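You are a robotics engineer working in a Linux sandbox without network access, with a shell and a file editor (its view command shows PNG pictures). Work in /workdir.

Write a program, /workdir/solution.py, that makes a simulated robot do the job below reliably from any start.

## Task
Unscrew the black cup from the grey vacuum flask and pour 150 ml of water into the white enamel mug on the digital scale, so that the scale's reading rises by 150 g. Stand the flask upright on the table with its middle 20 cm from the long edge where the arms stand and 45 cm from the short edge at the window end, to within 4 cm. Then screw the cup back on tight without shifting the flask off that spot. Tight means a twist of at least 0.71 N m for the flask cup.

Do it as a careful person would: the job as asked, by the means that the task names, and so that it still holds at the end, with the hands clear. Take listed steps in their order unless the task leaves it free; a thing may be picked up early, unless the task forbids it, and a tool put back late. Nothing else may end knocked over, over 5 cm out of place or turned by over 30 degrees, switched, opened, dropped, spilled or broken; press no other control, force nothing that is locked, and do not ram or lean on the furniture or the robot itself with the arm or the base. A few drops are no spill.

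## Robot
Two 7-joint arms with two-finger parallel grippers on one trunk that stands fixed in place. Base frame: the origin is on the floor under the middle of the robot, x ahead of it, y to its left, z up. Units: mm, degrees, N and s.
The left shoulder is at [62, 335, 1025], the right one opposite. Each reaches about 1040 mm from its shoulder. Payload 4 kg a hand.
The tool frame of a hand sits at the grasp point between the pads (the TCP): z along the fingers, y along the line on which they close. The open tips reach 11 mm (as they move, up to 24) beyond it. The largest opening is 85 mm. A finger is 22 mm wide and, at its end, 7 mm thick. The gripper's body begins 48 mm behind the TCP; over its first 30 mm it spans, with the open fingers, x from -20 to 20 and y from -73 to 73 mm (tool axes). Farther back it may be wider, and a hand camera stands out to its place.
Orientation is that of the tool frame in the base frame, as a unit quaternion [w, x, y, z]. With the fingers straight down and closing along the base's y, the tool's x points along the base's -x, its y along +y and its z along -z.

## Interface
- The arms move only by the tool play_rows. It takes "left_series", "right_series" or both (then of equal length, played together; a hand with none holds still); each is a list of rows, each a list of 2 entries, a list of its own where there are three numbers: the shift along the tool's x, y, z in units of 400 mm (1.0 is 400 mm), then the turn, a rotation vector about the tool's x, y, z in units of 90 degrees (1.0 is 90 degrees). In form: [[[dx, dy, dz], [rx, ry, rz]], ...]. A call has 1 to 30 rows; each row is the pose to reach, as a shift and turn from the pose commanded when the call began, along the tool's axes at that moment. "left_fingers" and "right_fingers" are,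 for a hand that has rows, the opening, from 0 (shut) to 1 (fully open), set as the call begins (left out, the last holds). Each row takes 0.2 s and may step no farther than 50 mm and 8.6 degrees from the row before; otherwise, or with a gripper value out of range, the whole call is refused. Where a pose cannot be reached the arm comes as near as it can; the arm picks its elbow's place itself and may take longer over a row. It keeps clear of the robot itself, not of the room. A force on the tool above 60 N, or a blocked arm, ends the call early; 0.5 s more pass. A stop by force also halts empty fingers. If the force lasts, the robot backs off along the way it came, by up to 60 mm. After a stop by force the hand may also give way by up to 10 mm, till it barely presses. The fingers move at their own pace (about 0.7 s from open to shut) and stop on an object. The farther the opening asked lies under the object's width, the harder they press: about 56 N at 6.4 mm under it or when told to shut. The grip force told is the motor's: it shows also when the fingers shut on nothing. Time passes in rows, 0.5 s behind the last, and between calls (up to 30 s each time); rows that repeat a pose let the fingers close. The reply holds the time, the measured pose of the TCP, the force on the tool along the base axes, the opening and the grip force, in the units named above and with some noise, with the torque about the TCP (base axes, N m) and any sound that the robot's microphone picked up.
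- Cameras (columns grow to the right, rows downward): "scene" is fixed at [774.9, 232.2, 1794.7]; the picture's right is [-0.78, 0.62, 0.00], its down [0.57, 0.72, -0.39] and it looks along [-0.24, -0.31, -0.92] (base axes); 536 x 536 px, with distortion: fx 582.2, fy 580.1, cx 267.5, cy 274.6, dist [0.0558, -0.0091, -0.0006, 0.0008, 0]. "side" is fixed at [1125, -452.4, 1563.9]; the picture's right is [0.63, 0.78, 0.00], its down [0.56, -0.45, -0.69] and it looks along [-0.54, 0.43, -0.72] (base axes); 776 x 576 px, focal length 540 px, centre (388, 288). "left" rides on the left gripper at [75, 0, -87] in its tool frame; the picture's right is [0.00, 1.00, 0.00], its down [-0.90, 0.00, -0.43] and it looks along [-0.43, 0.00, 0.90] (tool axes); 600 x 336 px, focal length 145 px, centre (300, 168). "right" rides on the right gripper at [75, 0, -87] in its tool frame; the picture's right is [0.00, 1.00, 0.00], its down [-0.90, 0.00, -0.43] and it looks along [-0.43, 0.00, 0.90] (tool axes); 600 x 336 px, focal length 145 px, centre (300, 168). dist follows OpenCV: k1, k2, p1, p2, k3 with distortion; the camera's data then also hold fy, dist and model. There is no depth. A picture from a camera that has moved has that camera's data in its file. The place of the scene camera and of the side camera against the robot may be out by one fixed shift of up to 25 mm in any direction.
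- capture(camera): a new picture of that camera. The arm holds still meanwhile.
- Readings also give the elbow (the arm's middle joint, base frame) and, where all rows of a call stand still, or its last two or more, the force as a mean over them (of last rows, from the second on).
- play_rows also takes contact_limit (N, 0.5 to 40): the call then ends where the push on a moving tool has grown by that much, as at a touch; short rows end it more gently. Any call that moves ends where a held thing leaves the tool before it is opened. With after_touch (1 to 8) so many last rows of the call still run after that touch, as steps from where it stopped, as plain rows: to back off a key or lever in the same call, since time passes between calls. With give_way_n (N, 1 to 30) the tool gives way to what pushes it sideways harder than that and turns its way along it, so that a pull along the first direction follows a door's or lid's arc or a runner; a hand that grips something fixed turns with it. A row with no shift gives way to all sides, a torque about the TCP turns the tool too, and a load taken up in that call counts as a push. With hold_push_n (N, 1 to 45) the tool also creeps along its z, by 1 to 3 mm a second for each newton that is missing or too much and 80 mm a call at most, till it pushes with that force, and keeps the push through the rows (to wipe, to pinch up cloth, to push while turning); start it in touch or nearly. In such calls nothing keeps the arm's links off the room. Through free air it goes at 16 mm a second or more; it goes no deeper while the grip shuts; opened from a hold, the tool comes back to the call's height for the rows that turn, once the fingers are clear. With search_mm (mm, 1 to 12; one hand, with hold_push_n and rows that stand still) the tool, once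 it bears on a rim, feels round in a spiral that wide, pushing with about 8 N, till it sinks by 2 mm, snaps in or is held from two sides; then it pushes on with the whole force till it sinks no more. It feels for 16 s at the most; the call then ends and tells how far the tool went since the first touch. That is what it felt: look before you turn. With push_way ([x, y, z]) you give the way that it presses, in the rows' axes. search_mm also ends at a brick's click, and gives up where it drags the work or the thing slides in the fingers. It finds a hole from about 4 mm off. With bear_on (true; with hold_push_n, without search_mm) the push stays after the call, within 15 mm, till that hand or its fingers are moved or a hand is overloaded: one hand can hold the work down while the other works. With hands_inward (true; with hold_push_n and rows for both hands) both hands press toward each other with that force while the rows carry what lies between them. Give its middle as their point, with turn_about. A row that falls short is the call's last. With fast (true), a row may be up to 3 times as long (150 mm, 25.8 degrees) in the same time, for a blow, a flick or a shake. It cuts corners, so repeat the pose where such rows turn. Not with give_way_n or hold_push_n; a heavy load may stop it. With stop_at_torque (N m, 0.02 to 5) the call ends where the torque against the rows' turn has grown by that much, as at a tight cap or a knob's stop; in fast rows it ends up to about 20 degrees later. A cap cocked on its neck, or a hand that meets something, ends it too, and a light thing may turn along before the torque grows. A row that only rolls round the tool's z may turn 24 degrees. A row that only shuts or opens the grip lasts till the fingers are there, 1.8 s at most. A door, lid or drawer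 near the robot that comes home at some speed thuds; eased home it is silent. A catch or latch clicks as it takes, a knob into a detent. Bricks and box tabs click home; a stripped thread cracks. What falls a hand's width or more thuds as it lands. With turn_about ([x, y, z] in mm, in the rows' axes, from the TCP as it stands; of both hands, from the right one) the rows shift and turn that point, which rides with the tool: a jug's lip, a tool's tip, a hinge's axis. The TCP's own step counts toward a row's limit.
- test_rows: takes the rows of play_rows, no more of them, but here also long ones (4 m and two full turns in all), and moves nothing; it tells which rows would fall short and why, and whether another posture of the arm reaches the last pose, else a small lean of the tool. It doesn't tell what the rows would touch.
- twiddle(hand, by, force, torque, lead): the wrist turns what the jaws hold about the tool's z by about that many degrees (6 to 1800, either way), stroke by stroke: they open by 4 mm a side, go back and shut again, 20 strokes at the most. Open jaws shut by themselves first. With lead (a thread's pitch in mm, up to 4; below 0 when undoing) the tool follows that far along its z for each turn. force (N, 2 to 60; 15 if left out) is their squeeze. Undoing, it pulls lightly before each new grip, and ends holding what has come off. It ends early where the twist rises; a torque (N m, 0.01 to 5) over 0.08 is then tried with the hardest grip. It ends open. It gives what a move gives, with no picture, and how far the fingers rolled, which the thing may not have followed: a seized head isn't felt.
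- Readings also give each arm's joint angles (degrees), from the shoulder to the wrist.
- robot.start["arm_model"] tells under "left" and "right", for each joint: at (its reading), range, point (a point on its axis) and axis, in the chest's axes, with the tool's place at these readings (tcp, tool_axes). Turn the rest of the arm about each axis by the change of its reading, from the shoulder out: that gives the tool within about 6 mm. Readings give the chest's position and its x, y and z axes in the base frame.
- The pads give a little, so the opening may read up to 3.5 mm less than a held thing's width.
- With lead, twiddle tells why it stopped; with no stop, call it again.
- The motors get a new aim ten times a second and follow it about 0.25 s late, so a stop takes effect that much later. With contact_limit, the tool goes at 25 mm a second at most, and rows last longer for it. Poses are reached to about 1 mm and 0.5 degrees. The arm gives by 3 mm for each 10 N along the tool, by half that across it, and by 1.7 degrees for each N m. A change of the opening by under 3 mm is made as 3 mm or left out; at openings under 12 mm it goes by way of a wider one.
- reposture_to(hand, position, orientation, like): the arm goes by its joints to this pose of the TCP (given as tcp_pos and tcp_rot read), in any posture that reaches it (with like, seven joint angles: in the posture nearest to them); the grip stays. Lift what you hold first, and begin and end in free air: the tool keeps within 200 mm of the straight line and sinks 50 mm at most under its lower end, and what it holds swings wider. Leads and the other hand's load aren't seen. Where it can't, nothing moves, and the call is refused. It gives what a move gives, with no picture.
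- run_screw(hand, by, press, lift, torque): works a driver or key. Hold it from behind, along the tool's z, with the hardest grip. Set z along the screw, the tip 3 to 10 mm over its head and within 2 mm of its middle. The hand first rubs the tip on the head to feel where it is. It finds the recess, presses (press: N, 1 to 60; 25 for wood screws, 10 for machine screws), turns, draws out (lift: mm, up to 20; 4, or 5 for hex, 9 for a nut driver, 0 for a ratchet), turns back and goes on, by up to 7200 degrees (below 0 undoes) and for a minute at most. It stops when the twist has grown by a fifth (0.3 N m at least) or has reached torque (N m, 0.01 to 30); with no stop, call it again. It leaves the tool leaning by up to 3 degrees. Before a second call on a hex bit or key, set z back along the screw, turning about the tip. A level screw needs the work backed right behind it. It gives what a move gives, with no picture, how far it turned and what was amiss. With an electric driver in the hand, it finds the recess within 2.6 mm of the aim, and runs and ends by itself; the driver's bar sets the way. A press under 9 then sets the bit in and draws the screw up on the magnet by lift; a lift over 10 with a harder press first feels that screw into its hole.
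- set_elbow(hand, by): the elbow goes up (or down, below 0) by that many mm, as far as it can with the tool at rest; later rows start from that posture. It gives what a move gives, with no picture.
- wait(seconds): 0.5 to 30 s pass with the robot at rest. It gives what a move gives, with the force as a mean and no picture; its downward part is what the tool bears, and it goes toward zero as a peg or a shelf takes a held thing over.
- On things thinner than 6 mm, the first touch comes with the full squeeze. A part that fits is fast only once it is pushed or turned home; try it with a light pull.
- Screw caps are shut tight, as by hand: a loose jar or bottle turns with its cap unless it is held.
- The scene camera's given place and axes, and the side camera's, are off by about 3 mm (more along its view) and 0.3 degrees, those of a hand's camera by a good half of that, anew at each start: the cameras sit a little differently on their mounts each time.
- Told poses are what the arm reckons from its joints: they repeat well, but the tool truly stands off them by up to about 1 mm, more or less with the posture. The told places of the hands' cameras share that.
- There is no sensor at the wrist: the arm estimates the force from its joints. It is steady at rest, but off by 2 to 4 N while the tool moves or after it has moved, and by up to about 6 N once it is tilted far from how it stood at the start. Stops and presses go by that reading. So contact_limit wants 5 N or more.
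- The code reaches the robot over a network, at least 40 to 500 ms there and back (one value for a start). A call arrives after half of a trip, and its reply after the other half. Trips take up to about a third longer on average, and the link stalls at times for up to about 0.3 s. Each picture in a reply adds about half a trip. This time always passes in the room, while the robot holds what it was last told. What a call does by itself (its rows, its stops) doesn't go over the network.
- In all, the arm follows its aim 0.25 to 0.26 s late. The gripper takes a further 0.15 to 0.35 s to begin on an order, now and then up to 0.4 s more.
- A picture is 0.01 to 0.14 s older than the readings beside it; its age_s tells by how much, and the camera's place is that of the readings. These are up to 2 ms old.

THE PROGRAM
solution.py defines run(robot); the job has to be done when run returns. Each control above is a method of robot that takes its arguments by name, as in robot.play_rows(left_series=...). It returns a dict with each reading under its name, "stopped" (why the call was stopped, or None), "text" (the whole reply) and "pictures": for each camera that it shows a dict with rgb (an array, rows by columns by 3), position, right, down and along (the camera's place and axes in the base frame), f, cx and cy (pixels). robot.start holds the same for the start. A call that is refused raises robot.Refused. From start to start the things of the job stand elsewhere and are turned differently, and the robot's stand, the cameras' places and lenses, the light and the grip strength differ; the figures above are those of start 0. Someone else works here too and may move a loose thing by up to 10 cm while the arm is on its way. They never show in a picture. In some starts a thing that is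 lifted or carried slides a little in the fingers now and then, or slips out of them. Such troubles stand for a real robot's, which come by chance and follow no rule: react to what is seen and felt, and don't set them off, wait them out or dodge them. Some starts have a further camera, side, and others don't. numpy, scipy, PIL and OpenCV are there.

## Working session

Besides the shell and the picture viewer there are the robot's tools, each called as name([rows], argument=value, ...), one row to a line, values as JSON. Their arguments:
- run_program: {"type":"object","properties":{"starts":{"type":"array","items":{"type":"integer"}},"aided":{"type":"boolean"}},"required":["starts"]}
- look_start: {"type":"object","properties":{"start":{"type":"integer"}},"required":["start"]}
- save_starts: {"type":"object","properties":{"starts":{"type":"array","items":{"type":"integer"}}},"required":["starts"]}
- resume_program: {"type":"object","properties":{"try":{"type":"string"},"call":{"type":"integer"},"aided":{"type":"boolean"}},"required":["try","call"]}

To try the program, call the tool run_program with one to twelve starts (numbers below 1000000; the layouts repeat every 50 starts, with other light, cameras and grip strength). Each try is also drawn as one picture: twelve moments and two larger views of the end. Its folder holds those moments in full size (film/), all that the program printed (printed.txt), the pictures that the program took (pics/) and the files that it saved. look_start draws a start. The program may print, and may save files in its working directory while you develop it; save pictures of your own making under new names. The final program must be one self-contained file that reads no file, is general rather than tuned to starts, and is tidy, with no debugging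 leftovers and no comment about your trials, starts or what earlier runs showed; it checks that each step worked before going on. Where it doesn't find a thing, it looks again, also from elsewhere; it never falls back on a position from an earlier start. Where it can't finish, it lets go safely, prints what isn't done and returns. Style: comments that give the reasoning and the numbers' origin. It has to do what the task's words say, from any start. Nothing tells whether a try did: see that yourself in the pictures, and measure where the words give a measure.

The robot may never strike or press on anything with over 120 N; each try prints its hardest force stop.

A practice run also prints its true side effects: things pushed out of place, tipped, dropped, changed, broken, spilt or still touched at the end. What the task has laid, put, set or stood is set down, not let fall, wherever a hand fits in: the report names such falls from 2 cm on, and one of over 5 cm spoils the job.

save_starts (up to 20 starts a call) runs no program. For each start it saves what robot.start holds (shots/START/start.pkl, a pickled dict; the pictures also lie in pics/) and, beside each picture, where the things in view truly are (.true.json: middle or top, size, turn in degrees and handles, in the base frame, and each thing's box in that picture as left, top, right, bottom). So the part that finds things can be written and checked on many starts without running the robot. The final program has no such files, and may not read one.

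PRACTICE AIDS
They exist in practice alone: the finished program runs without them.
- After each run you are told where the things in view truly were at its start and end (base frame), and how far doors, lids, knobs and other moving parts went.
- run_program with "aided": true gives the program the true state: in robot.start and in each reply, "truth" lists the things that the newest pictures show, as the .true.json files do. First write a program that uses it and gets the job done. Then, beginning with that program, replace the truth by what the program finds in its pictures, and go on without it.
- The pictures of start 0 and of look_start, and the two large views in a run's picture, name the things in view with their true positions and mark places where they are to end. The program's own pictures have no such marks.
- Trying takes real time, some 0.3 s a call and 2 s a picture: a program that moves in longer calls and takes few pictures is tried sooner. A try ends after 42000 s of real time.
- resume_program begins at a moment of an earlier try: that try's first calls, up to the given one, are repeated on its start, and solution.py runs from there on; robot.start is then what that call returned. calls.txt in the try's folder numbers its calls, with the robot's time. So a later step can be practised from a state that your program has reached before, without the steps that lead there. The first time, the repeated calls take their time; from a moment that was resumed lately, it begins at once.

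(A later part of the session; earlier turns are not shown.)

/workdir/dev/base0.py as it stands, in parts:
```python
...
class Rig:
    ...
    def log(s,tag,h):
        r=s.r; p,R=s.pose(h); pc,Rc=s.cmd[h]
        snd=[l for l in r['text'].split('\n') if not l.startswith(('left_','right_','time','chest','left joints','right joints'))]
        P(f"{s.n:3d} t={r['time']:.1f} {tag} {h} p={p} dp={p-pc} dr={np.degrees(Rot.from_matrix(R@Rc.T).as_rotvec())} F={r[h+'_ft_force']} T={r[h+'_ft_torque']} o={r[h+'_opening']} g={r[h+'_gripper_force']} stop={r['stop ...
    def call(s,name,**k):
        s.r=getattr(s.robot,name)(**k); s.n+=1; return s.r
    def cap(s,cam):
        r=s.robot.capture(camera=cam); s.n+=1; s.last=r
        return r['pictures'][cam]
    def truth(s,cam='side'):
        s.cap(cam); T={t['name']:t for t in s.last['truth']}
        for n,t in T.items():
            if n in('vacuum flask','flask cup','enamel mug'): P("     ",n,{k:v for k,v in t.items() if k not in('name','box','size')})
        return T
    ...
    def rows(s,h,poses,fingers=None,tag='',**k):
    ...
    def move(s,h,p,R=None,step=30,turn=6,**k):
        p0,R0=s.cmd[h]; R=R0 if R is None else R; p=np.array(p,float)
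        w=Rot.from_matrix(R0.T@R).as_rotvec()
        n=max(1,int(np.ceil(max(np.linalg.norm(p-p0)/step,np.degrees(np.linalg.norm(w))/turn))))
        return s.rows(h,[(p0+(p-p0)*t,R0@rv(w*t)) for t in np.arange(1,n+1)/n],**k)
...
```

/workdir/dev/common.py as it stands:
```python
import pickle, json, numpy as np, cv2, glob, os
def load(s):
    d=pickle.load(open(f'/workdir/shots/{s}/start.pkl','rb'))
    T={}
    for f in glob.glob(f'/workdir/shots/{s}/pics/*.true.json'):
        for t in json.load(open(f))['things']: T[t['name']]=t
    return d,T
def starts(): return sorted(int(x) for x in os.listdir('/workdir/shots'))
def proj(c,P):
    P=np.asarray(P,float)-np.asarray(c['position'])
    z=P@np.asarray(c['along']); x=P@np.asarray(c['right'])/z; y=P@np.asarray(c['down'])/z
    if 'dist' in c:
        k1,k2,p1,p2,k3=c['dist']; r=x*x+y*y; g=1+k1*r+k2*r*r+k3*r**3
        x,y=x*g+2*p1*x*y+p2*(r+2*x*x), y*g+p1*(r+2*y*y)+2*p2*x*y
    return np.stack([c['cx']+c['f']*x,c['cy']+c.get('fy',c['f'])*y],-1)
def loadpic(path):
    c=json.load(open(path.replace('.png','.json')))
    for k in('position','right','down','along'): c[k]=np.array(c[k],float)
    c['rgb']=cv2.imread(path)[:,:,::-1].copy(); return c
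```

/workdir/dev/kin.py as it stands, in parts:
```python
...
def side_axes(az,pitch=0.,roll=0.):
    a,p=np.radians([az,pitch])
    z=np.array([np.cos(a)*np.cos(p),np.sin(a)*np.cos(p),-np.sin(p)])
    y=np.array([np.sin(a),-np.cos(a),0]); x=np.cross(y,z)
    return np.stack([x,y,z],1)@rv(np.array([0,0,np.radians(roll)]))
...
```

```bash
cd /workdir; ls runs/006_start0; cut -c1-170 runs/006_start0/log.txt | grep -v enamel | head -60; tail -2 runs/006_start0/log.txt | cut -c1-1200; ls runs/006_start0/pics/*.png | xargs -n1 basename | tr '\n' ' '
```

```text
calls.txt
film
film.png
log.txt
pics
printed.txt
solution.py
['stopped', 'text', 'time', 'left_tcp_pos', 'left_tcp_rot', 'left_ft_force', 'left_ft_torque', 'left_opening', 'left_gripper_force', 'left_joint angles', 'left_elbow', 'r
  1 t=128.6 look left p=[665.9 155.5 815.9] dp=[ 0.45  1.41 -0.47] dr=[ 0.21 -0.03  0.3 ] F=[-0.6, 0.1, 1.6] T=[0.22, -0.08, 0.02] o=71.6 g=55.0 stop=None [] []
  3 t=130.3  right p=[ 799.5 -100.1  887.9] dp=[-0.1 -0.2 -0.9] dr=[0. 0. 0.] F=[1.1, -2.8, -3.6] T=[-0.8, -0.07, 0.23] o=73.6 g=54.2 stop=None [] []
  4 t=133.5  right p=[831.4 -95.2 890.3] dp=[0.24 0.23 0.3 ] dr=[-0.17  0.24  0.35] F=[0.9, -3.4, -4.3] T=[-0.52, 0.16, 0.36] o=73.6 g=54.8 stop=None [] []
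  5 t=139.2 tilt right p=[830.8 -87.1 876.2] dp=[ 0.38 -0.12 -0.04] dr=[ 0.02  0.05 -0.1 ] F=[1.2, -3.5, -4.0] T=[-0.18, 0.16, 0.3] o=73.6 g=54.2 stop=None [] []
  8 t=140.4 th 52.0 right p=[830.1 -85.3 873.7] dp=[-0.16 -0.18 -0.12] dr=[ 0.21  0.14 -0.1 ] F=[1.9, -3.9, -3.4] T=[-0.21, 0.22, 0.31] o=73.6 g=54.7 stop=None [] []
      vacuum flask {'centre': [830.0, -79.0, 879.0], 'yaw': 155.0, 'tilt': 52, 'foot_top_z': [759.0, 999.0]}
      flask cup {'centre': [666.0, 156.0, 816.0], 'yaw': 122.0, 'tilt': 45, 'foot_top_z': [766.0, 866.0]}
 12 t=141.8 th 53.0 right p=[830.7 -84.4 873.6] dp=[ 0.53 -0.26  1.03] dr=[ 0.12  0.04 -0.03] F=[0.5, -2.7, -4.6] T=[-0.26, 0.01, 0.08] o=73.6 g=55.2 stop=None [] []
 14 t=142.8 th 54.0 right p=[830.3 -82.8 871.5] dp=[0.22 0.32 0.22] dr=[-0.11  0.07 -0.04] F=[1.1, -2.9, -5.0] T=[-0.3, -0.1, 0.17] o=73.6 g=54.3 stop=None [] []
 16 t=143.9 th 55.0 right p=[830.1 -81.3 869.9] dp=[ 0.11  0.76 -0.06] dr=[0.13 0.05 0.  ] F=[2.0, -2.7, -4.1] T=[-0.29, 0.0, 0.1] o=73.6 g=54.5 stop=None [] []
 18 t=144.9 th 56.0 right p=[830.9 -82.6 869.7] dp=[0.83 0.35 1.09] dr=[-0.08  0.2   0.04] F=[2.1, -3.9, -3.9] T=[-0.21, 0.14, 0.32] o=73.6 g=54.6 stop=None [] []
      vacuum flask {'centre': [830.0, -77.0, 874.0], 'yaw': 158.0, 'tilt': 56, 'foot_top_z': [759.0, 989.0]}
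      flask cup {'centre': [666.0, 156.0, 816.0], 'yaw': 122.0, 'tilt': 45, 'foot_top_z': [766.0, 866.0]}
 22 t=146.5 th 57.0 right p=[830.4 -83.9 867.6] dp=[ 0.26 -0.09  0.37] dr=[-0.27  0.12  0.  ] F=[1.9, -1.9, -3.3] T=[-0.23, 0.31, 0.1] o=73.6 g=54.3 stop=None [] []
 24 t=147.5 th 58.0 right p=[829.9 -85.  866.2] dp=[-0.32 -0.38  0.38] dr=[0.14 0.18 0.  ] F=[1.8, -2.6, -4.5] T=[-0.26, 0.18, 0.18] o=73.6 g=54.9 stop=None [] []
 26 t=148.6 th 59.0 right p=[830.9 -85.6 863.9] dp=[ 0.62 -0.2  -0.48] dr=[-0.01  0.18 -0.07] F=[2.7, -3.7, -4.1] T=[-0.29, 0.28, 0.29] o=73.6 g=54.7 stop=None [] []
 28 t=149.6 th 60.0 right p=[831.  -86.4 862.9] dp=[ 0.65 -0.26 -0.01] dr=[ 0.05  0.   -0.13] F=[2.6, -4.5, -2.2] T=[-0.35, 0.49, 0.39] o=73.6 g=54.3 stop=None [] []
      vacuum flask {'centre': [830.0, -80.0, 867.0], 'yaw': 160.0, 'tilt': 60, 'foot_top_z': [758.0, 977.0]}
      flask cup {'centre': [666.0, 156.0, 816.0], 'yaw': 122.0, 'tilt': 45, 'foot_top_z': [766.0, 866.0]}
 34 t=152.8 th 61.0 right p=[830.8 -86.9 861.4] dp=[ 0.39 -0.06 -0.01] dr=[-0.26  0.03 -0.14] F=[1.5, -3.3, -4.1] T=[-0.37, 0.17, 0.19] o=73.6 g=54.4 stop=None [] []
 38 t=156.0 th 62.0 right p=[830.8 -87.3 860.3] dp=[0.33 0.2  0.41] dr=[ 0.04  0.06 -0.02] F=[1.1, -3.3, -4.4] T=[-0.38, 0.15, 0.25] o=73.6 g=54.3 stop=None [] []
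 42 t=158.8 th 63.0 right p=[830.8 -87.8 858.4] dp=[0.28 0.32 0.06] dr=[-0.04  0.1  -0.03] F=[0.6, -2.1, -4.7] T=[-0.29, 0.08, 0.12] o=73.6 g=54.4 stop=None [] []
 46 t=161.7 th 64.0 right p=[830.4 -89.1 857. ] dp=[-0.17 -0.4   0.24] dr=[-0.32  0.02 -0.05] F=[1.6, -2.4, -3.5] T=[-0.21, 0.21, 0.14] o=73.6 g=54.4 stop=None [] []
      vacuum flask {'centre': [831.0, -82.0, 861.0], 'yaw': 163.0, 'tilt': 64, 'foot_top_z': [757.0, 964.0]}
      flask cup {'centre': [666.0, 156.0, 816.0], 'yaw': 122.0, 'tilt': 45, 'foot_top_z': [766.0, 866.0]}
 52 t=164.9 th 65.0 right p=[830.3 -89.4 856.7] dp=[-0.32 -0.16  0.31] dr=[-0.16  0.18 -0.03] F=[0.2, -3.0, -3.8] T=[-0.27, 0.2, 0.19] o=73.2 g=52.3 stop=None [] []
 56 t=167.8 th 66.0 right p=[830.7 -89.9 858.6] dp=[ 0.04 -0.16  0.94] dr=[ 0.07  0.3  -0.07] F=[1.0, -3.5, -3.5] T=[-0.26, 0.28, 0.29] o=73.2 g=52.6 stop=None [] []
 60 t=170.7 th 67.0 right p=[831.1 -90.4 859.6] dp=[ 0.4  -0.2   0.65] dr=[-0.03  0.16 -0.05] F=[1.4, -3.7, -3.9] T=[-0.14, 0.27, 0.36] o=73.2 g=52.4 stop=None [] []
 64 t=173.5 th 68.0 right p=[830.8 -91.  860.9] dp=[ 0.06 -0.38  0.63] dr=[-0.12  0.02 -0.03] F=[1.8, -2.7, -3.7] T=[-0.26, 0.35, 0.23] o=73.2 g=52.7 stop=None [] []
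      vacuum flask {'centre': [830.0, -84.0, 864.0], 'yaw': 164.0, 'tilt': 68, 'foot_top_z': [767.0, 961.0]}
      flask cup {'centre': [666.0, 156.0, 816.0], 'yaw': 122.0, 'tilt': 45, 'foot_top_z': [766.0, 866.0]}
 70 t=176.9 th 69.0 right p=[830.7 -91.2 863.2] dp=[-0.07 -0.2   1.6 ] dr=[ 0.15  0.21 -0.13] F=[2.0, -3.7, -4.1] T=[-0.21, 0.12, 0.46] o=73.2 g=52.6 stop=None [] []
 74 t=179.9 th 70.0 right p=[830.6 -92.3 863.9] dp=[-0.2  -0.96  0.94] dr=[ 0.12  0.12 -0.03] F=[0.7, -2.9, -4.8] T=[-0.21, 0.0, 0.25] o=73.2 g=52.8 stop=None [] []
 78 t=183.0 th 71.0 right p=[831.1 -92.3 865. ] dp=[ 0.27 -0.66  0.66] dr=[-0.05  0.06 -0.17] F=[1.8, -3.6, -5.8] T=[-0.18, -0.16, 0.34] o=73.2 g=52.3 stop=None [] []
 82 t=185.8 th 72.0 right p=[831.2 -92.2 866.8] dp=[ 0.35 -0.31  1.07] dr=[-0.22  0.1  -0.17] F=[2.5, -2.6, -5.9] T=[-0.07, -0.11, 0.22] o=73.2 g=52.1 stop=None [] []
      vacuum flask {'centre': [830.0, -86.0, 869.0], 'yaw': 167.0, 'tilt': 72, 'foot_top_z': [779.0, 959.0]}
      flask cup {'centre': [666.0, 156.0, 816.0], 'yaw': 122.0, 'tilt': 45, 'foot_top_z': [766.0, 866.0]}
 88 t=189.3 th 73.0 right p=[831.3 -92.4 868.2] dp=[ 0.43 -0.29  1.07] dr=[ 0.15  0.09 -0.12] F=[1.0, -2.3, -5.5] T=[-0.1, -0.08, 0.15] o=73.2 g=52.8 stop=None [] []
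 92 t=192.3 th 74.0 right p=[831.6 -92.7 869.2] dp=[ 0.71 -0.42  0.65] dr=[-0.07  0.19 -0.17] F=[2.1, -2.4, -5.6] T=[-0.15, -0.11, 0.19] o=73.2 g=51.6 stop=None [] []
 96 t=195.1 th 75.0 right p=[831.4 -93.1 870.6] dp=[ 0.5  -0.69  0.61] dr=[ 0.11  0.24 -0.17] F=[1.5, -2.8, -4.0] T=[-0.16, 0.12, 0.22] o=73.2 g=52.7 stop=None [] []
100 t=198.0 th 76.0 right p=[831.1 -92.7 872.1] dp=[ 0.2  -0.2   0.67] dr=[ 0.09 -0.18 -0.23] F=[1.5, -2.8, -4.2] T=[-0.17, 0.1, 0.16] o=73.2 g=52.1 stop=None [] []
      vacuum flask {'centre': [830.0, -86.0, 874.0], 'yaw': 171.0, 'tilt': 76, 'foot_top_z': [791.0, 957.0]}
      flask cup {'centre': [666.0, 156.0, 816.0], 'yaw': 122.0, 'tilt': 45, 'foot_top_z': [766.0, 866.0]}
106 t=201.4 th 77.0 right p=[831.  -93.1 874. ] dp=[ 0.09 -0.55  1.12] dr=[-0.07  0.2  -0.19] F=[2.7, -2.4, -5.1] T=[-0.17, 0.0, 0.15] o=73.2 g=51.6 stop=None [] []
110 t=204.3 th 78.0 right p=[831.1 -93.2 875.1] dp=[ 0.19 -0.64  0.76] dr=[-0.29  0.07 -0.27] F=[1.5, -3.1, -3.9] T=[-0.22, 0.18, 0.21] o=73.2 g=52.0 stop=None [] []
114 t=207.2 th 79.0 right p=[831.1 -93.4 876.7] dp=[ 0.19 -0.87  0.89] dr=[ 0.26  0.13 -0.27] F=[1.5, -3.2, -4.9] T=[-0.27, 0.07, 0.19] o=73.2 g=51.9 stop=None [] []
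118 t=210.1 th 80.0 right p=[831.1 -92.  878.1] dp=[0.2  0.45 0.82] dr=[ 0.11  0.05 -0.28] F=[1.6, -4.6, -4.5] T=[-0.31, 0.1, 0.42] o=73.2 g=52.2 stop=None [] []
      vacuum flask {'centre': [830.0, -85.0, 879.0], 'yaw': 175.0, 'tilt': 80, 'foot_top_z': [804.0, 954.0]}
      flask cup {'centre': [666.0, 156.0, 816.0], 'yaw': 122.0, 'tilt': 45, 'foot_top_z': [766.0, 866.0]}
124 t=213.4 th 81.0 right p=[831.2 -92.5 879.2] dp=[ 0.31 -0.16  0.44] dr=[ 0.18  0.21 -0.27] F=[0.1, -4.0, -4.4] T=[-0.32, 0.1, 0.32] o=73.2 g=52.0 stop=None [] []
128 t=217.0 th 82.0 right p=[830.7 -91.8 879.4] dp=[-0.18  0.38 -0.83] dr=[-0.15  0.27  0.13] F=[1.3, -3.1, -3.1] T=[-0.39, 0.36, 0.21] o=73.2 g=52.1 stop=None [] []
132 t=220.1 th 83.0 right p=[830.7 -91.9 881.7] dp=[-0.16  0.08 -0.01] dr=[-0.01  0.26  0.18] F=[1.0, -2.6, -3.8] T=[-0.43, 0.21, 0.15] o=73.2 g=52.6 stop=None [] []
136 t=227.1 tilt right p=[830.9 -95.6 890.1] dp=[-0.26 -0.17  0.1 ] dr=[-0.   -0.    0.03] F=[0.9, -3.6, -3.4] T=[-0.45, 0.23, 0.31] o=72.4 g=48.5 stop=None [] []
[{'name': 'vacuum flask', 'centre': [829.0, -85.0, 883.0], 'size': [76.0, 76.0, 253.0], 'yaw': 178.0, 'tilt': 83, 'foot_top_z': [814.0, 952.0]}, {'name': 'enamel mug', 'centre': [818.0, 55.0, 808.0], 'size': [118.0, 86.0, 80.0], 'yaw': -90.0, 'tilt': 0, 'foot_top_z': [768.0, 848.0], 'handles': [[818.0, -2.0, 819.0]]}, {'name': 'work table front', 'top': [760.0, -50.0, 750.0], 'size': [440.0, 260.0], 'yaw': -90.0}, {'name': 'flask cup', 'centre': [666.0, 156.0, 816.0], 'size': [74.0, 72.0, 66.0], 'yaw': 122.0, 'tilt': 45, 'foot_top_z': [766.0, 866.0]}, {'name': 'digital scale tare button', 'centre': [714.0, 15.0, 769.0], 'handles': [[714.0, 15.0, 771.0]], 'moves': 'slides', 'axis': [0.0, 0.0, -1.0], 'now': -0.0, 'shut_open': [0.0, 2.0]}, {'name': 'digital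 scale', 'centre': [800.0, 70.0, 759.0], 'size': [170.0, 220.0, 18.0], 'yaw': -90.0, 'tilt': 0, 'foot_top_z': [750.0, 768.0]}, {'name': 'counting tub', 'centre': [1000.0, -250.0, 775.0], 'size': [150.0, 105.0, 50.0], 'yaw': -87.0, 'tilt': 0, 'foot_top_z': [750.0, 800.0]}, {'name': 'heaped strip', 'centre': [872.0, 305.0, 756.0], 'size': [64.0, 5.0, 2.0], 'yaw': -54.0, 'tilt': 10, 'foot_top_z': [751.0, 762.0]}, {'name': 'heaped strip
136 t=227.1 tilt right p=[830.9 -95.6 890.1] dp=[-0.26 -0.17  0.1 ] dr=[-0.   -0.    0.03] F=[0.9, -3.6, -3.4] T=[-0.45, 0.23, 0.31] o=72.4 g=48.5 stop=None [] []
087_left.png 093_side.png 094_right.png 096_left.png 097_side.png 098_scene.png 100_left.png 102_left.png 104_left.png 106_left.png 107_side.png 108_scene.png 110_left.png 112_left.png 114_left.png 116_left.png 118_left.png 119_side.png 120_scene.png 122_left.png 124_left.png 126_left.png 128_left.png 130_left.png 133_left.png 135_left.png 137_left.png 138_side.png 139_scene.png 141_left.png 143_left.png 145_left.png 147_left.png 149_left.png 151_left.png 154_left.png 156_left.png 157_side.png 158_scene.png 160_left.png 162_left.png 164_left.png 166_left.png 168_left.png 170_left.png 173_left.png 175_left.png 176_side.png 177_scene.png 179_left.png 181_left.png 183_left.png 185_left.png 187_left.png 189_left.png 191_left.png 194_left.png 195_side.png 196_scene.png 198_left.png 200_left.png 202_left.png 204_left.png 206_left.png 208_left.png 210_left.png 213_left.png 214_side.png 215_scene.png 217_left.png 219_left.png 221_left.png 223_left.png 225_left.png 227_left.png 230_left.png 
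```

View /workdir/runs/006_start0/film.png

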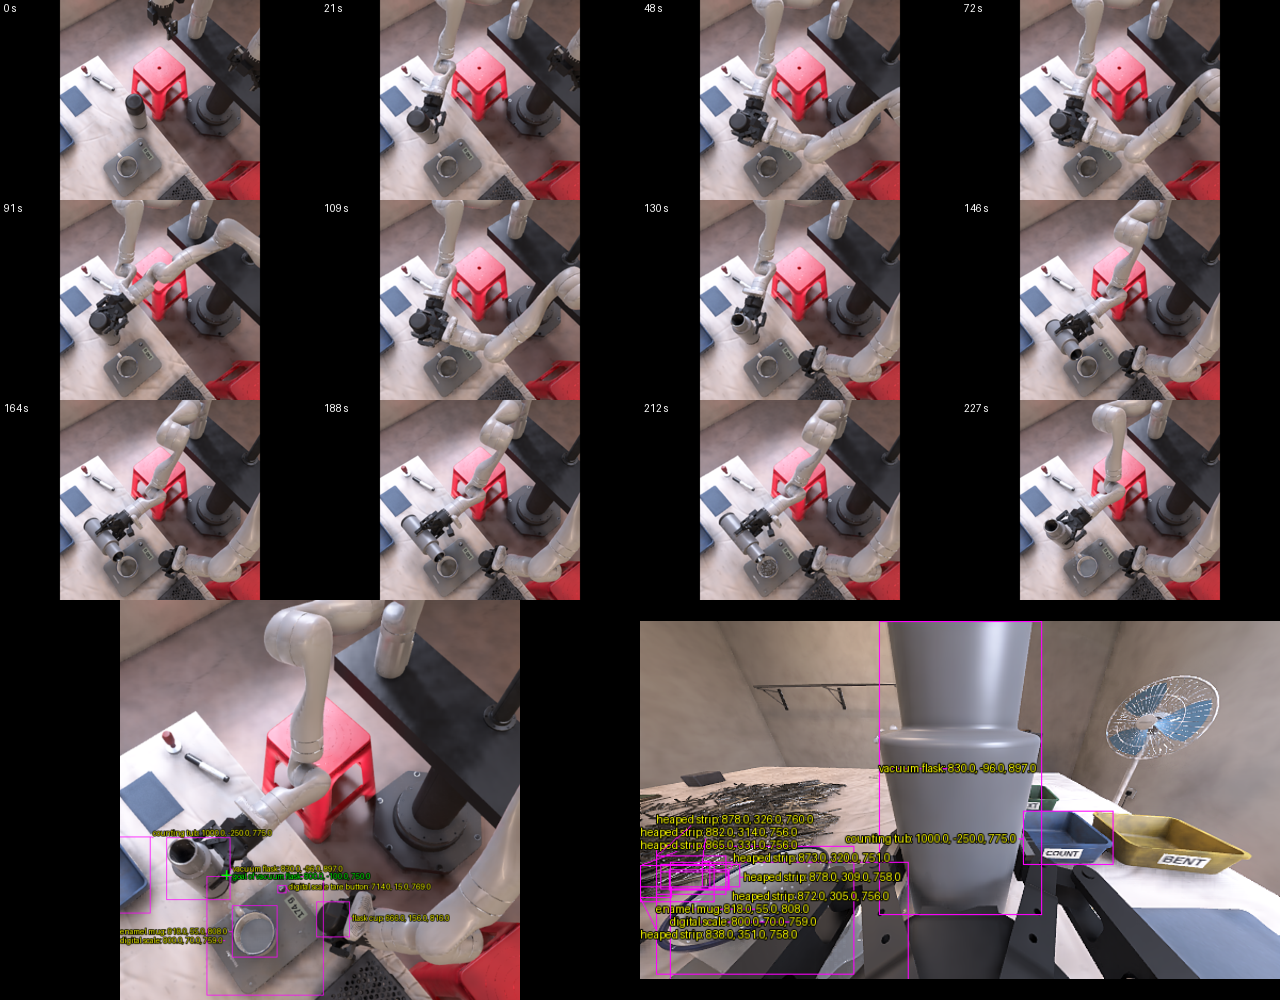

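```bash
cd /workdir/dev; cat >> common.py <<'E'
def flat(c,mid,w,h,res=0.5):
    "view on the level plane through mid; right = -y, down = -x"
    u,v=np.meshgrid((np.arange(int(w/res))+.5)*res-w/2,(np.arange(int(h/res))+.5)*res-h/2)
    px=proj(c,np.stack([mid[0]-v,mid[1]-u,0*u+mid[2]],-1)).astype(np.float32)
    return cv2.remap(c['rgb'],px[...,0],px[...,1],cv2.INTER_CUBIC)
def grid(ims,cols):
    ims=list(ims)
    while len(ims)%cols: ims.append(ims[0]*0)
    return np.vstack([np.hstack(ims[i:i+cols]) for i in range(0,len(ims),cols)])
E
python3 - <<'E'
from common import *
P='../runs/006_start0/pics/'
fs=sorted(glob.glob(P+'*left.png'))[-20:]
a=grid([flat(loadpic(f),[714,70,768],90,50) for f in fs],10)
b=np.hstack([cv2.resize(loadpic(P+'225_left.png')['rgb'],(1200,672),interpolation=cv2.INTER_CUBIC),np.vstack([loadpic(P+'094_right.png')['rgb'],loadpic(P+'214_side.png')['rgb'][140:476,100:700]])])
cv2.imwrite('z.png',np.vstack([a,b])[:,:,::-1]); print([f[-12:-9] for f in fs])
E
```

```text
['185', '187', '189', '191', '194', '198', '200', '202', '204', '206', '208', '210', '213', '217', '219', '221', '223', '225', '227', '230']
```

View /workdir/dev/z.png

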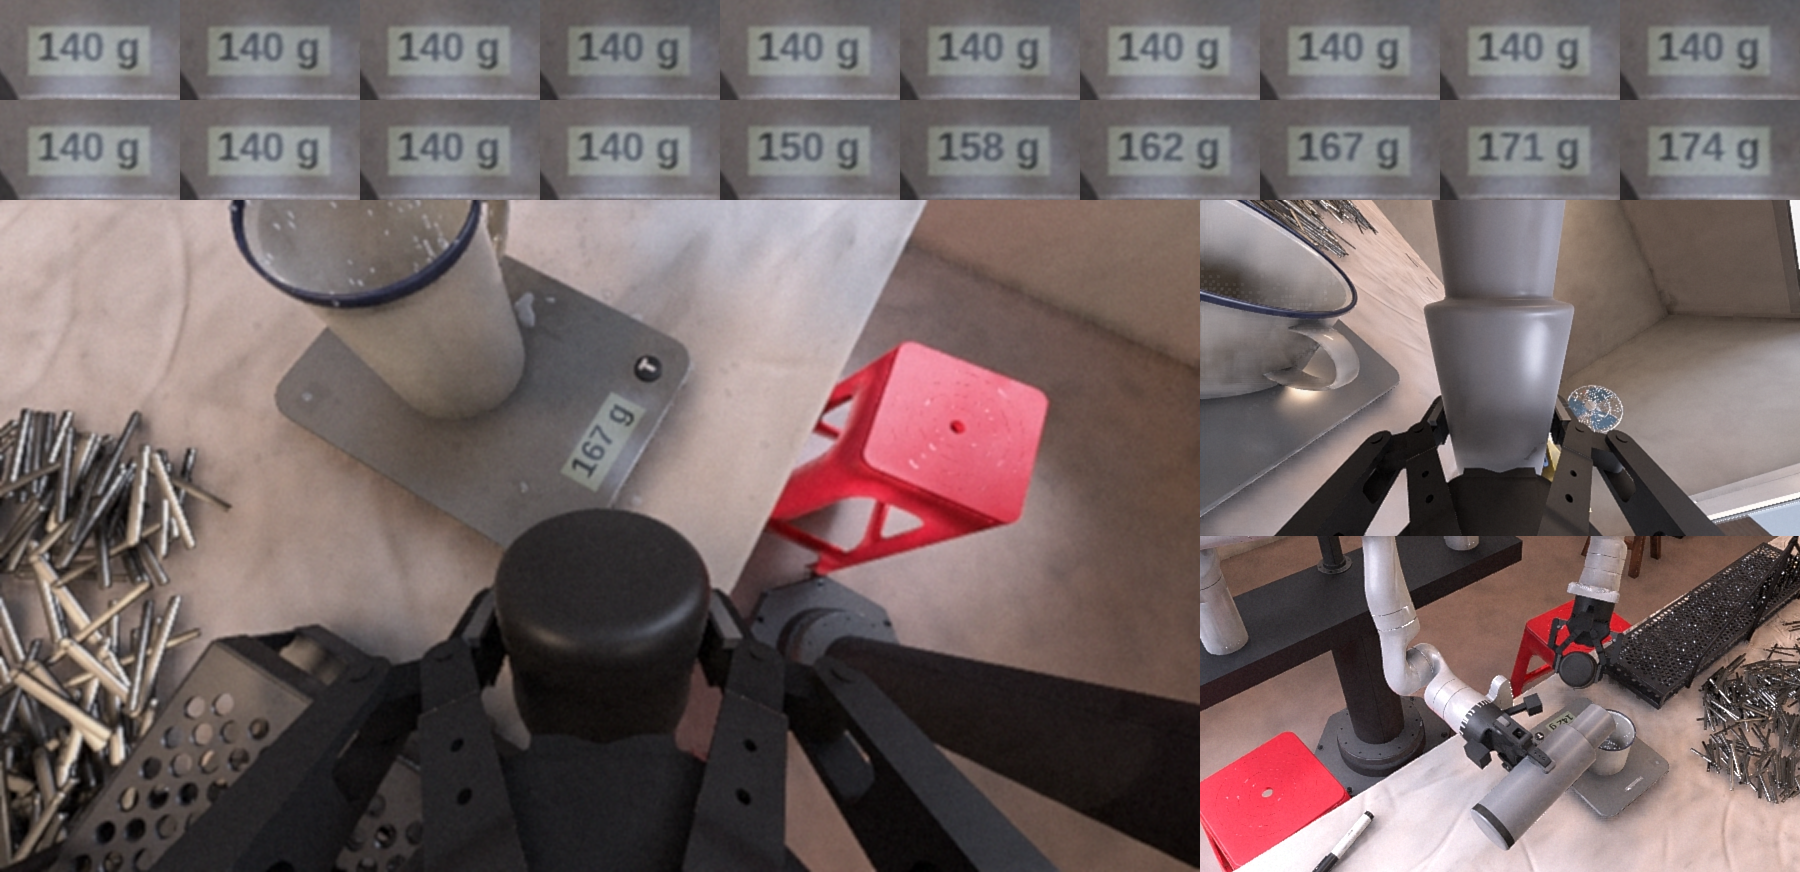

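```bash
cd /workdir/dev; python3 - <<'E'
from common import *
P='../runs/006_start0/pics/'
up=lambda a,k:cv2.resize(a,None,fx=k,fy=k,interpolation=cv2.INTER_CUBIC)
a=grid([up(loadpic(P+f'{n:03d}_left.png')['rgb'][0:160,130:330],3) for n in (87,160,210,217,221,230)],3)
o=[]
for n in ('214_side','215_scene','196_scene'):
    c=loadpic(P+n+'.png'); u,v=proj(c,[790,40,820]); o.append(up(cv2.getRectSubPix(c['rgb'],(150,120),(int(u),int(v))),4))
cv2.imwrite('z.png',np.vstack([a,np.hstack(o)])[:,:,::-1])
E
```

```text
(no output)
```

View /workdir/dev/z.png

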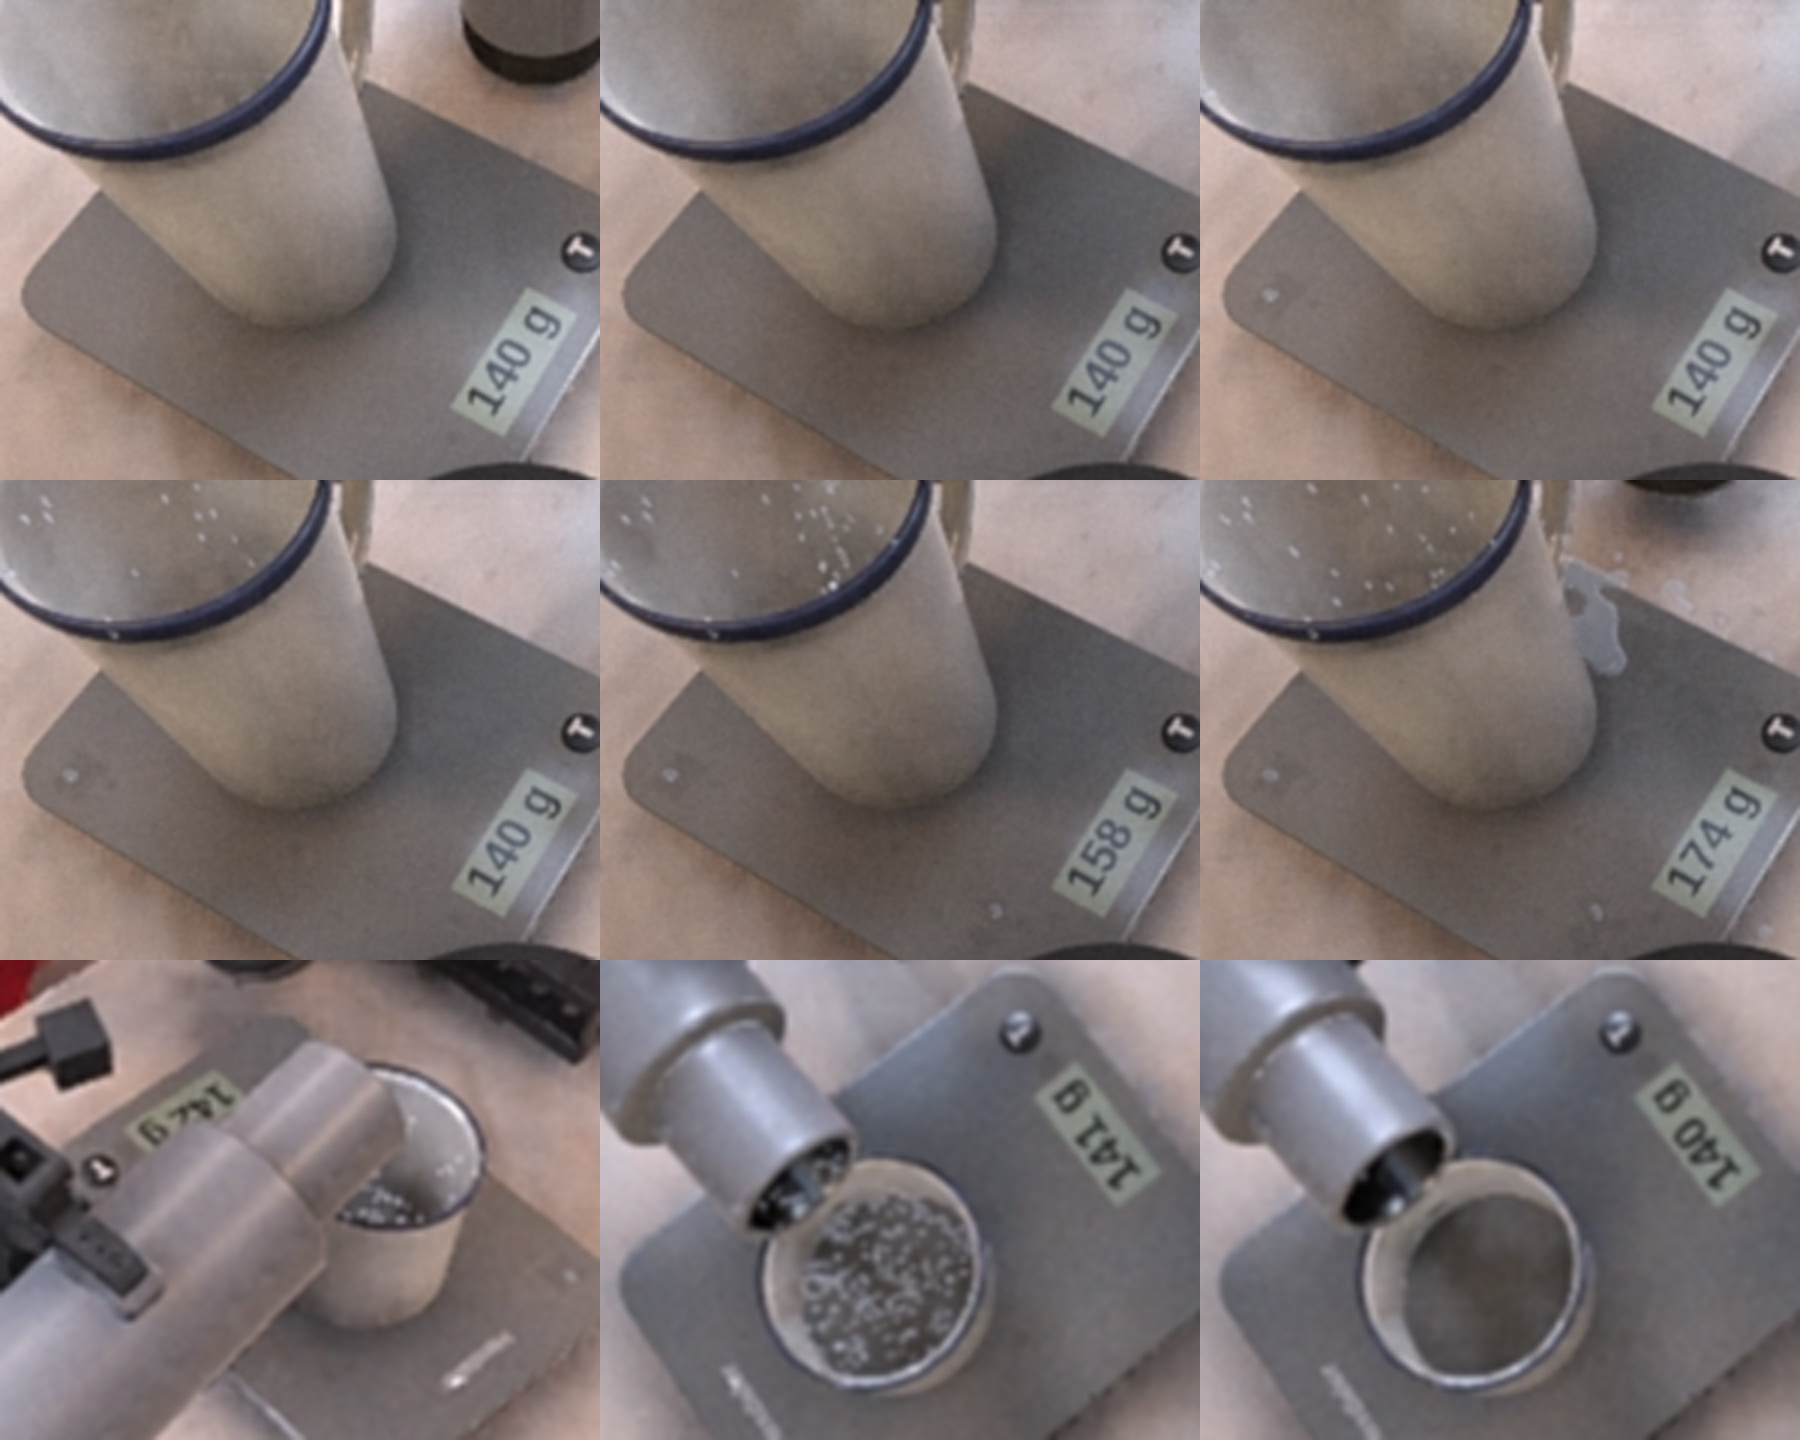

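```bash
cd /workdir/dev; sed -n 68,74p ../runs/006_start0/calls.txt; cat > e4.py <<'E'
def pour_pose(M,th,az=5,s=0,grip=120):
    R=side_axes(az,0,-th); t=np.radians(th); d=np.array([-np.sin(np.radians(az)),np.cos(np.radians(az)),0])
    zl=max(750+20+253*np.cos(t)+9*np.sin(t),848+12+max(0,60/np.tan(max(t,1.0))))
    back=s+max(0,55-th)/55*120
    lip=np.r_[M,zl]-back*d
    return lip-(253-grip)*R[:,0]+29*R[:,1],R
def run(robot):
    g=Rig(robot); M=np.array([818,55.])
    L=side_axes(-60,40); cam=np.array([655,165,925.])
    g.move('left',cam-L@[75,0,-87],L,tag='look'); g.cap('left')
    g.rows('right',[pour_pose(M,t) for t in range(52,77,2)],tag='tilt'); g.cap('left')
    for th in (79,82,84,86,88,90):
        g.move('right',*pour_pose(M,th),turn=1.1,tag=f'th {th}'); g.cap('left')
        g.call('wait',seconds=.5); g.log('w','right'); g.cap('left')
    g.truth('side')
    g.rows('right',[pour_pose(M,t) for t in (83,76,70)],tag='back'); g.cap('left')
    for i in range(3):
        g.call('wait',seconds=.5); g.log('w','right'); g.cap('left')
    g.cap('scene')
E
cat kin.py base0.py e4.py > ../solution.py
```

```text
68 128.7 s capture
69 130.3 s play_rows
70 133.5 s play_rows
71 139.2 s play_rows
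72 139.3 s capture
73 139.5 s capture
74 140.4 s play_rows
```

resume_program(try="006_start0", call=71, aided=true)

```text
start 0: the program ran to its end; ended at 166 s after 38 calls; force stops 0; side effects: flask tipped; flask is still touched; flask/cap is still touched; picture: runs/007_start0/film.png
truly, at the start (base frame, mm): vacuum flask middle [651.0, -82.0, 876.0], turned 178.0 degrees; enamel mug middle [818.0, 55.0, 808.0], turned -90.0 degrees; work table front top [760.0, -50.0, 750.0], turned -90.0 degrees; flask cup middle [651.0, -82.0, 982.0], turned 178.0 degrees
truly, at the end (base frame, mm): vacuum flask middle [828.0, -73.0, 867.0], turned 165.0 degrees; enamel mug middle [818.0, 55.0, 808.0], turned -90.0 degrees; work table front top [760.0, -50.0, 750.0], turned -90.0 degrees; flask cup middle [658.0, 160.0, 808.0], turned 120.0 degrees; digital scale tare button middle [714.0, 15.0, 769.0], slid to -0.0 (shut 0.0, open 2.0); digital scale middle [800.0, 70.0, 759.0], turned -90.0 degrees; counting tub middle [1000.0, -250.0, 775.0], turned -87.0 degrees; heaped strip middle [872.0, 305.0, 756.0], turned -54.0 degrees; heaped strip middle [838.0, 351.0, 758.0], turned -58.0 degrees; heaped strip middle [878.0, 309.0, 758.0], turned -36.0 degrees; heaped strip middle [873.0, 320.0, 751.0], turned -52.0 degrees; heaped strip middle [865.0, 331.0, 756.0], turned -30.0 degrees; heaped strip middle [882.0, 314.0, 756.0], turned 56.0 degrees; heaped strip middle [878.0, 326.0, 760.0], turned -15.0 degrees; heaped strip middle [875.0, 328.0, 752.0], turned -43.0 degrees; heaped strip middle [928.0, 235.0, 756.0], turned -38.0 degrees
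truly, parts that move: digital scale tare button slides from 0 (shut) to 2 (open) mm: -0 at the start, -0 to -0 on the way, -0 at the end
```

```bash
cd /workdir/dev; cut -c1-150 ../runs/007_start0/log.txt; python3 - <<'E'
from common import *
P='../runs/007_start0/pics/'
up=lambda a,k:cv2.resize(a,None,fx=k,fy=k,interpolation=cv2.INTER_CUBIC)
fs=sorted(glob.glob(P+'*left.png'))[1:]
a=grid([up(loadpic(f)['rgb'][0:190,130:330],1.5) for f in fs],6)
cv2.imwrite('z.png',a[:,:,::-1])
E
```

```text
  1 t=139.8 look left p=[664.1 149.2 810.5] dp=[-0.12  0.17 -1.12] dr=[ 0.41 -0.06  0.1 ] F=[-1.3, 0.3, 0.6] T=[0.08, -0.09, 0.07] o=71.6 g=53.5 stop=
  3 t=143.2 tilt right p=[830.2 -80.4 871.8] dp=[0.34 0.15 0.88] dr=[-0.32 -0.06  0.08] F=[1.3, -3.5, -5.0] T=[-0.27, -0.03, 0.22] o=73.2 g=51.1 stop=
  5 t=144.9 th 79 right p=[830.3 -79.9 874.4] dp=[ 0.44  0.67 -0.35] dr=[-0.2  -0.05  0.18] F=[2.0, -3.7, -3.2] T=[-0.26, 0.23, 0.29] o=73.2 g=51.4 st
  7 t=146.4 w right p=[829.9 -80.1 875.2] dp=[0.04 0.47 0.45] dr=[-0.2  -0.05  0.18] F=[2.0, -3.7, -3.4] T=[-0.26, 0.22, 0.29] o=73.2 g=51.5 stop=None
  9 t=147.8 th 82 right p=[830.3 -79.9 879.3] dp=[0.47 0.33 0.66] dr=[-0.31 -0.03  0.17] F=[2.6, -4.0, -3.9] T=[-0.4, 0.19, 0.27] o=73.2 g=51.6 stop=N
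 11 t=149.2 w right p=[830.3 -79.4 878.6] dp=[ 0.47  0.83 -0.04] dr=[-0.31 -0.03  0.17] F=[1.9, -4.4, -4.2] T=[-0.38, 0.15, 0.32] o=73.2 g=51.5 stop=N
 13 t=150.4 th 84 right p=[829.6 -79.1 881.4] dp=[-0.19  0.69  0.15] dr=[-0.19 -0.22  0.1 ] F=[0.1, -3.3, -3.5] T=[-0.41, 0.24, 0.11] o=73.2 g=51.4 st
 15 t=151.7 w right p=[829.8 -79.6 881.5] dp=[0.01 0.19 0.25] dr=[-0.19 -0.34  0.21] F=[-0.3, -3.7, -2.9] T=[-0.39, 0.29, 0.16] o=73.2 g=51.8 stop=Non
 17 t=152.9 th 86 right p=[830.  -78.3 884. ] dp=[0.26 0.89 0.15] dr=[ 0.14 -0.29  0.15] F=[0.8, -3.5, -4.6] T=[-0.41, -0.02, 0.13] o=73.2 g=51.2 stop
 19 t=154.2 w right p=[830.  -78.6 883.9] dp=[0.26 0.59 0.05] dr=[ 0.14 -0.29  0.15] F=[0.8, -3.5, -4.3] T=[-0.41, -0.01, 0.13] o=73.2 g=51.6 stop=Non
 21 t=155.5 th 88 right p=[830.  -78.  886.5] dp=[0.33 0.42 0.06] dr=[-0.16 -0.1   0.16] F=[1.5, -3.0, -4.1] T=[-0.32, 0.06, 0.04] o=73.2 g=51.6 stop=
 23 t=156.8 w right p=[829.9 -78.2 887. ] dp=[0.23 0.22 0.56] dr=[-0.16 -0.1   0.16] F=[1.1, -2.7, -3.7] T=[-0.35, 0.06, 0.0] o=73.2 g=51.3 stop=None 
 25 t=158.1 th 90 right p=[829.9 -76.7 890.1] dp=[0.31 0.79 1.1 ] dr=[-0.16 -0.18  0.22] F=[2.1, -3.6, -2.2] T=[-0.37, 0.16, 0.16] o=73.2 g=51.0 stop=
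 27 t=159.4 w right p=[829.8 -76.8 889.7] dp=[0.21 0.69 0.7 ] dr=[-0.28 -0.07  0.22] F=[1.6, -4.1, -1.9] T=[-0.37, 0.15, 0.23] o=73.2 g=50.9 stop=None
      vacuum flask {'centre': [828.0, -70.0, 890.0], 'yaw': -175.0, 'tilt': 90, 'foot_top_z': [836.0, 944.0]}
      enamel mug {'centre': [818.0, 55.0, 808.0], 'yaw': -90.0, 'tilt': 0, 'foot_top_z': [768.0, 848.0], 'handles': [[818.0, -2.0, 819.0]]}
      flask cup {'centre': [658.0, 160.0, 808.0], 'yaw': 120.0, 'tilt': 32, 'foot_top_z': [761.0, 856.0]}
 30 t=161.0 back right p=[829.6 -78.9 863.5] dp=[-0.16  0.48 -0.1 ] dr=[-0.06  0.04  0.01] F=[0.8, -3.3, -2.5] T=[-0.37, -0.03, 0.19] o=73.2 g=51.2 st
 32 t=162.4 w right p=[829.5 -78.9 864.1] dp=[-0.26  0.48  0.5 ] dr=[-0.17 -0.07 -0.01] F=[0.9, -3.3, -2.5] T=[-0.37, -0.02, 0.21] o=73.2 g=50.7 stop=
 34 t=163.7 w right p=[829.5 -78.9 864. ] dp=[-0.26  0.48  0.4 ] dr=[-0.17 -0.07 -0.01] F=[1.0, -3.4, -2.5] T=[-0.37, -0.02, 0.21] o=73.2 g=51.4 stop=
 36 t=165.0 w right p=[829.5 -78.9 864. ] dp=[-0.26  0.48  0.4 ] dr=[-0.17 -0.07 -0.01] F=[0.9, -3.4, -2.4] T=[-0.37, -0.01, 0.21] o=73.2 g=50.7 stop=
```

View /workdir/dev/z.png

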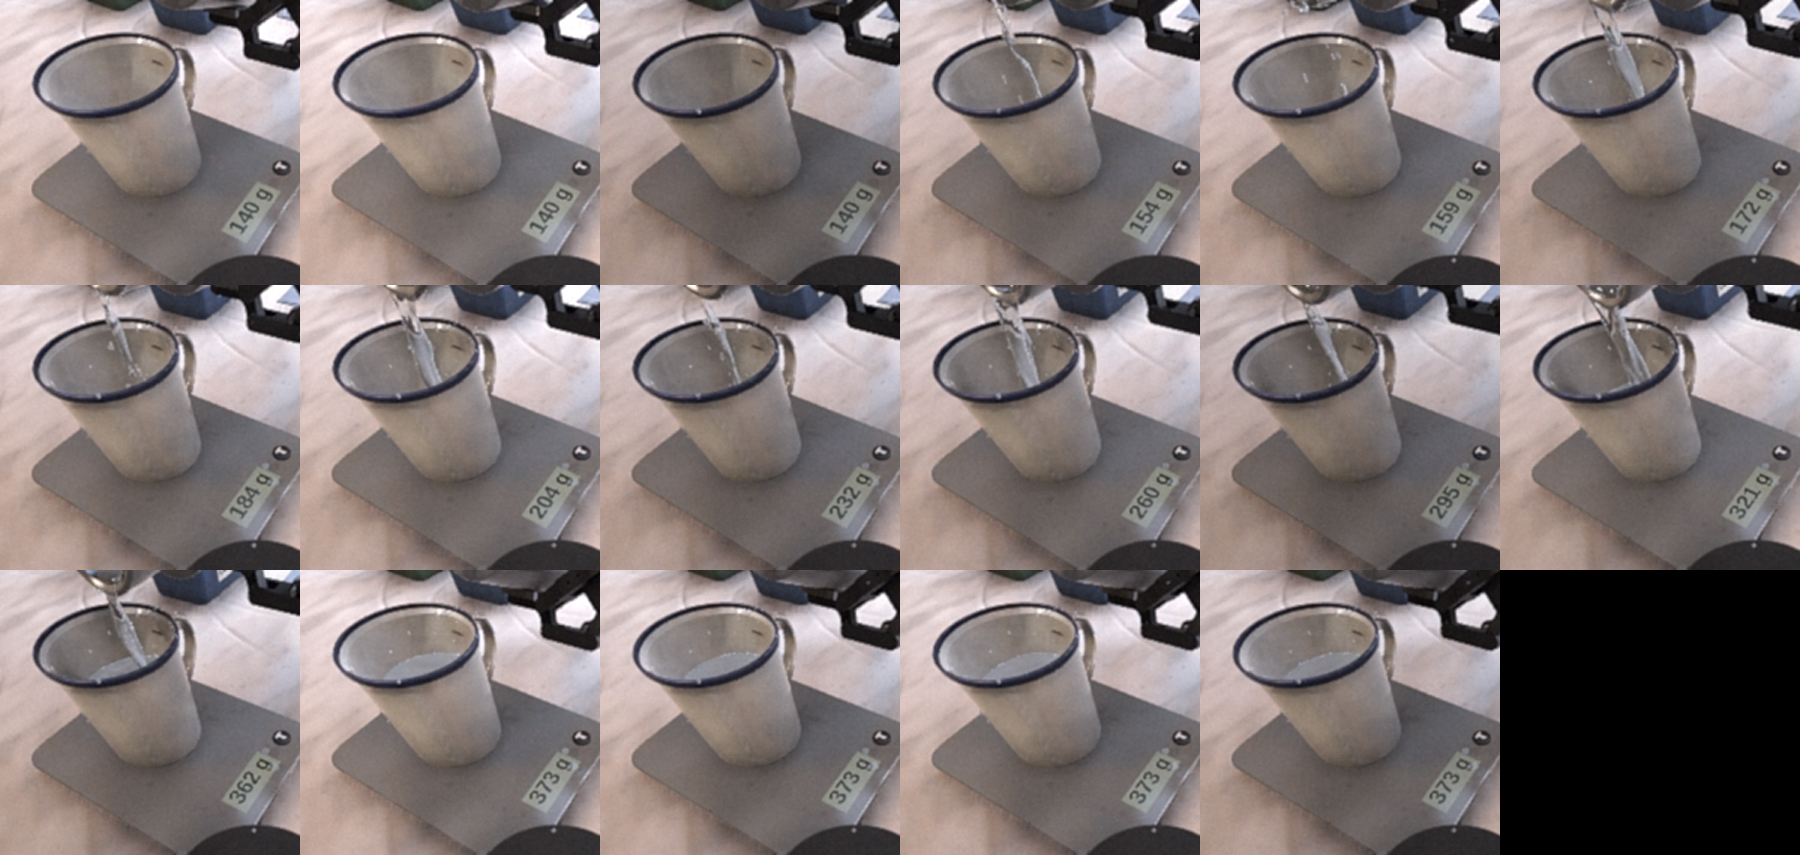

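```bash
cd /workdir; ls -l --time-style=full-iso runs/007_start0/ runs/007_start0/pics/*.png | awk '{print $7,$9}' | head -12; ls -ld --time-style=full-iso runs/* runs/*/solution.py dev/e*.py | awk '{print $7,$9}'; uptime; ps aux --sort=-%cpu | head -4 | cut -c1-150
```

```text
00:00:00.000000000 runs/007_start0/pics/096_left.png
00:00:00.000000000 runs/007_start0/pics/098_left.png
00:00:00.000000000 runs/007_start0/pics/100_left.png
00:00:00.000000000 runs/007_start0/pics/103_left.png
00:00:00.000000000 runs/007_start0/pics/105_left.png
00:00:00.000000000 runs/007_start0/pics/107_left.png
00:00:00.000000000 runs/007_start0/pics/109_left.png
00:00:00.000000000 runs/007_start0/pics/111_left.png
00:00:00.000000000 runs/007_start0/pics/113_left.png
00:00:00.000000000 runs/007_start0/pics/116_left.png
00:00:00.000000000 runs/007_start0/pics/118_left.png
00:00:00.000000000 runs/007_start0/pics/120_left.png
08:26:08.851901994 dev/e1.py
08:33:32.212946650 dev/e2.py
08:38:20.743858180 dev/e3.py
09:26:43.207980601 dev/e4.py
08:29:02.055834616 runs/003_start0
08:26:23.510802068 runs/003_start0/solution.py
08:32:18.843842916 runs/004_start0
08:30:17.007439658 runs/004_start0/solution.py
08:33:17.559845392 runs/004_start3
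08:30:16.695777315 runs/004_start3/solution.py
08:37:27.803855947 runs/005_start0
08:33:49.202304552 runs/005_start0/solution.py
09:20:37.219965164 runs/006_start0
08:38:42.805360743 runs/006_start0/solution.py
10:04:08.176075290 runs/007_start0
09:26:56.587673326 runs/007_start0/solution.py
 10:05:15 up  1:58,  0 users,  load average: 0.03, 0.01, 0.00
USER       PID %CPU %MEM    VSZ   RSS TTY      STAT START   TIME COMMAND
root         1  0.2  0.3  64856 12716 ?        S<Ll 08:06   0:20 /process_api --firecracker-init --addr 0.0.0.0:2024 --max-ws-buffer-size 32768 --bloc
root      2051  0.1  0.0      0     0 ?        I    10:04   0:00 [kdamond.0]
```

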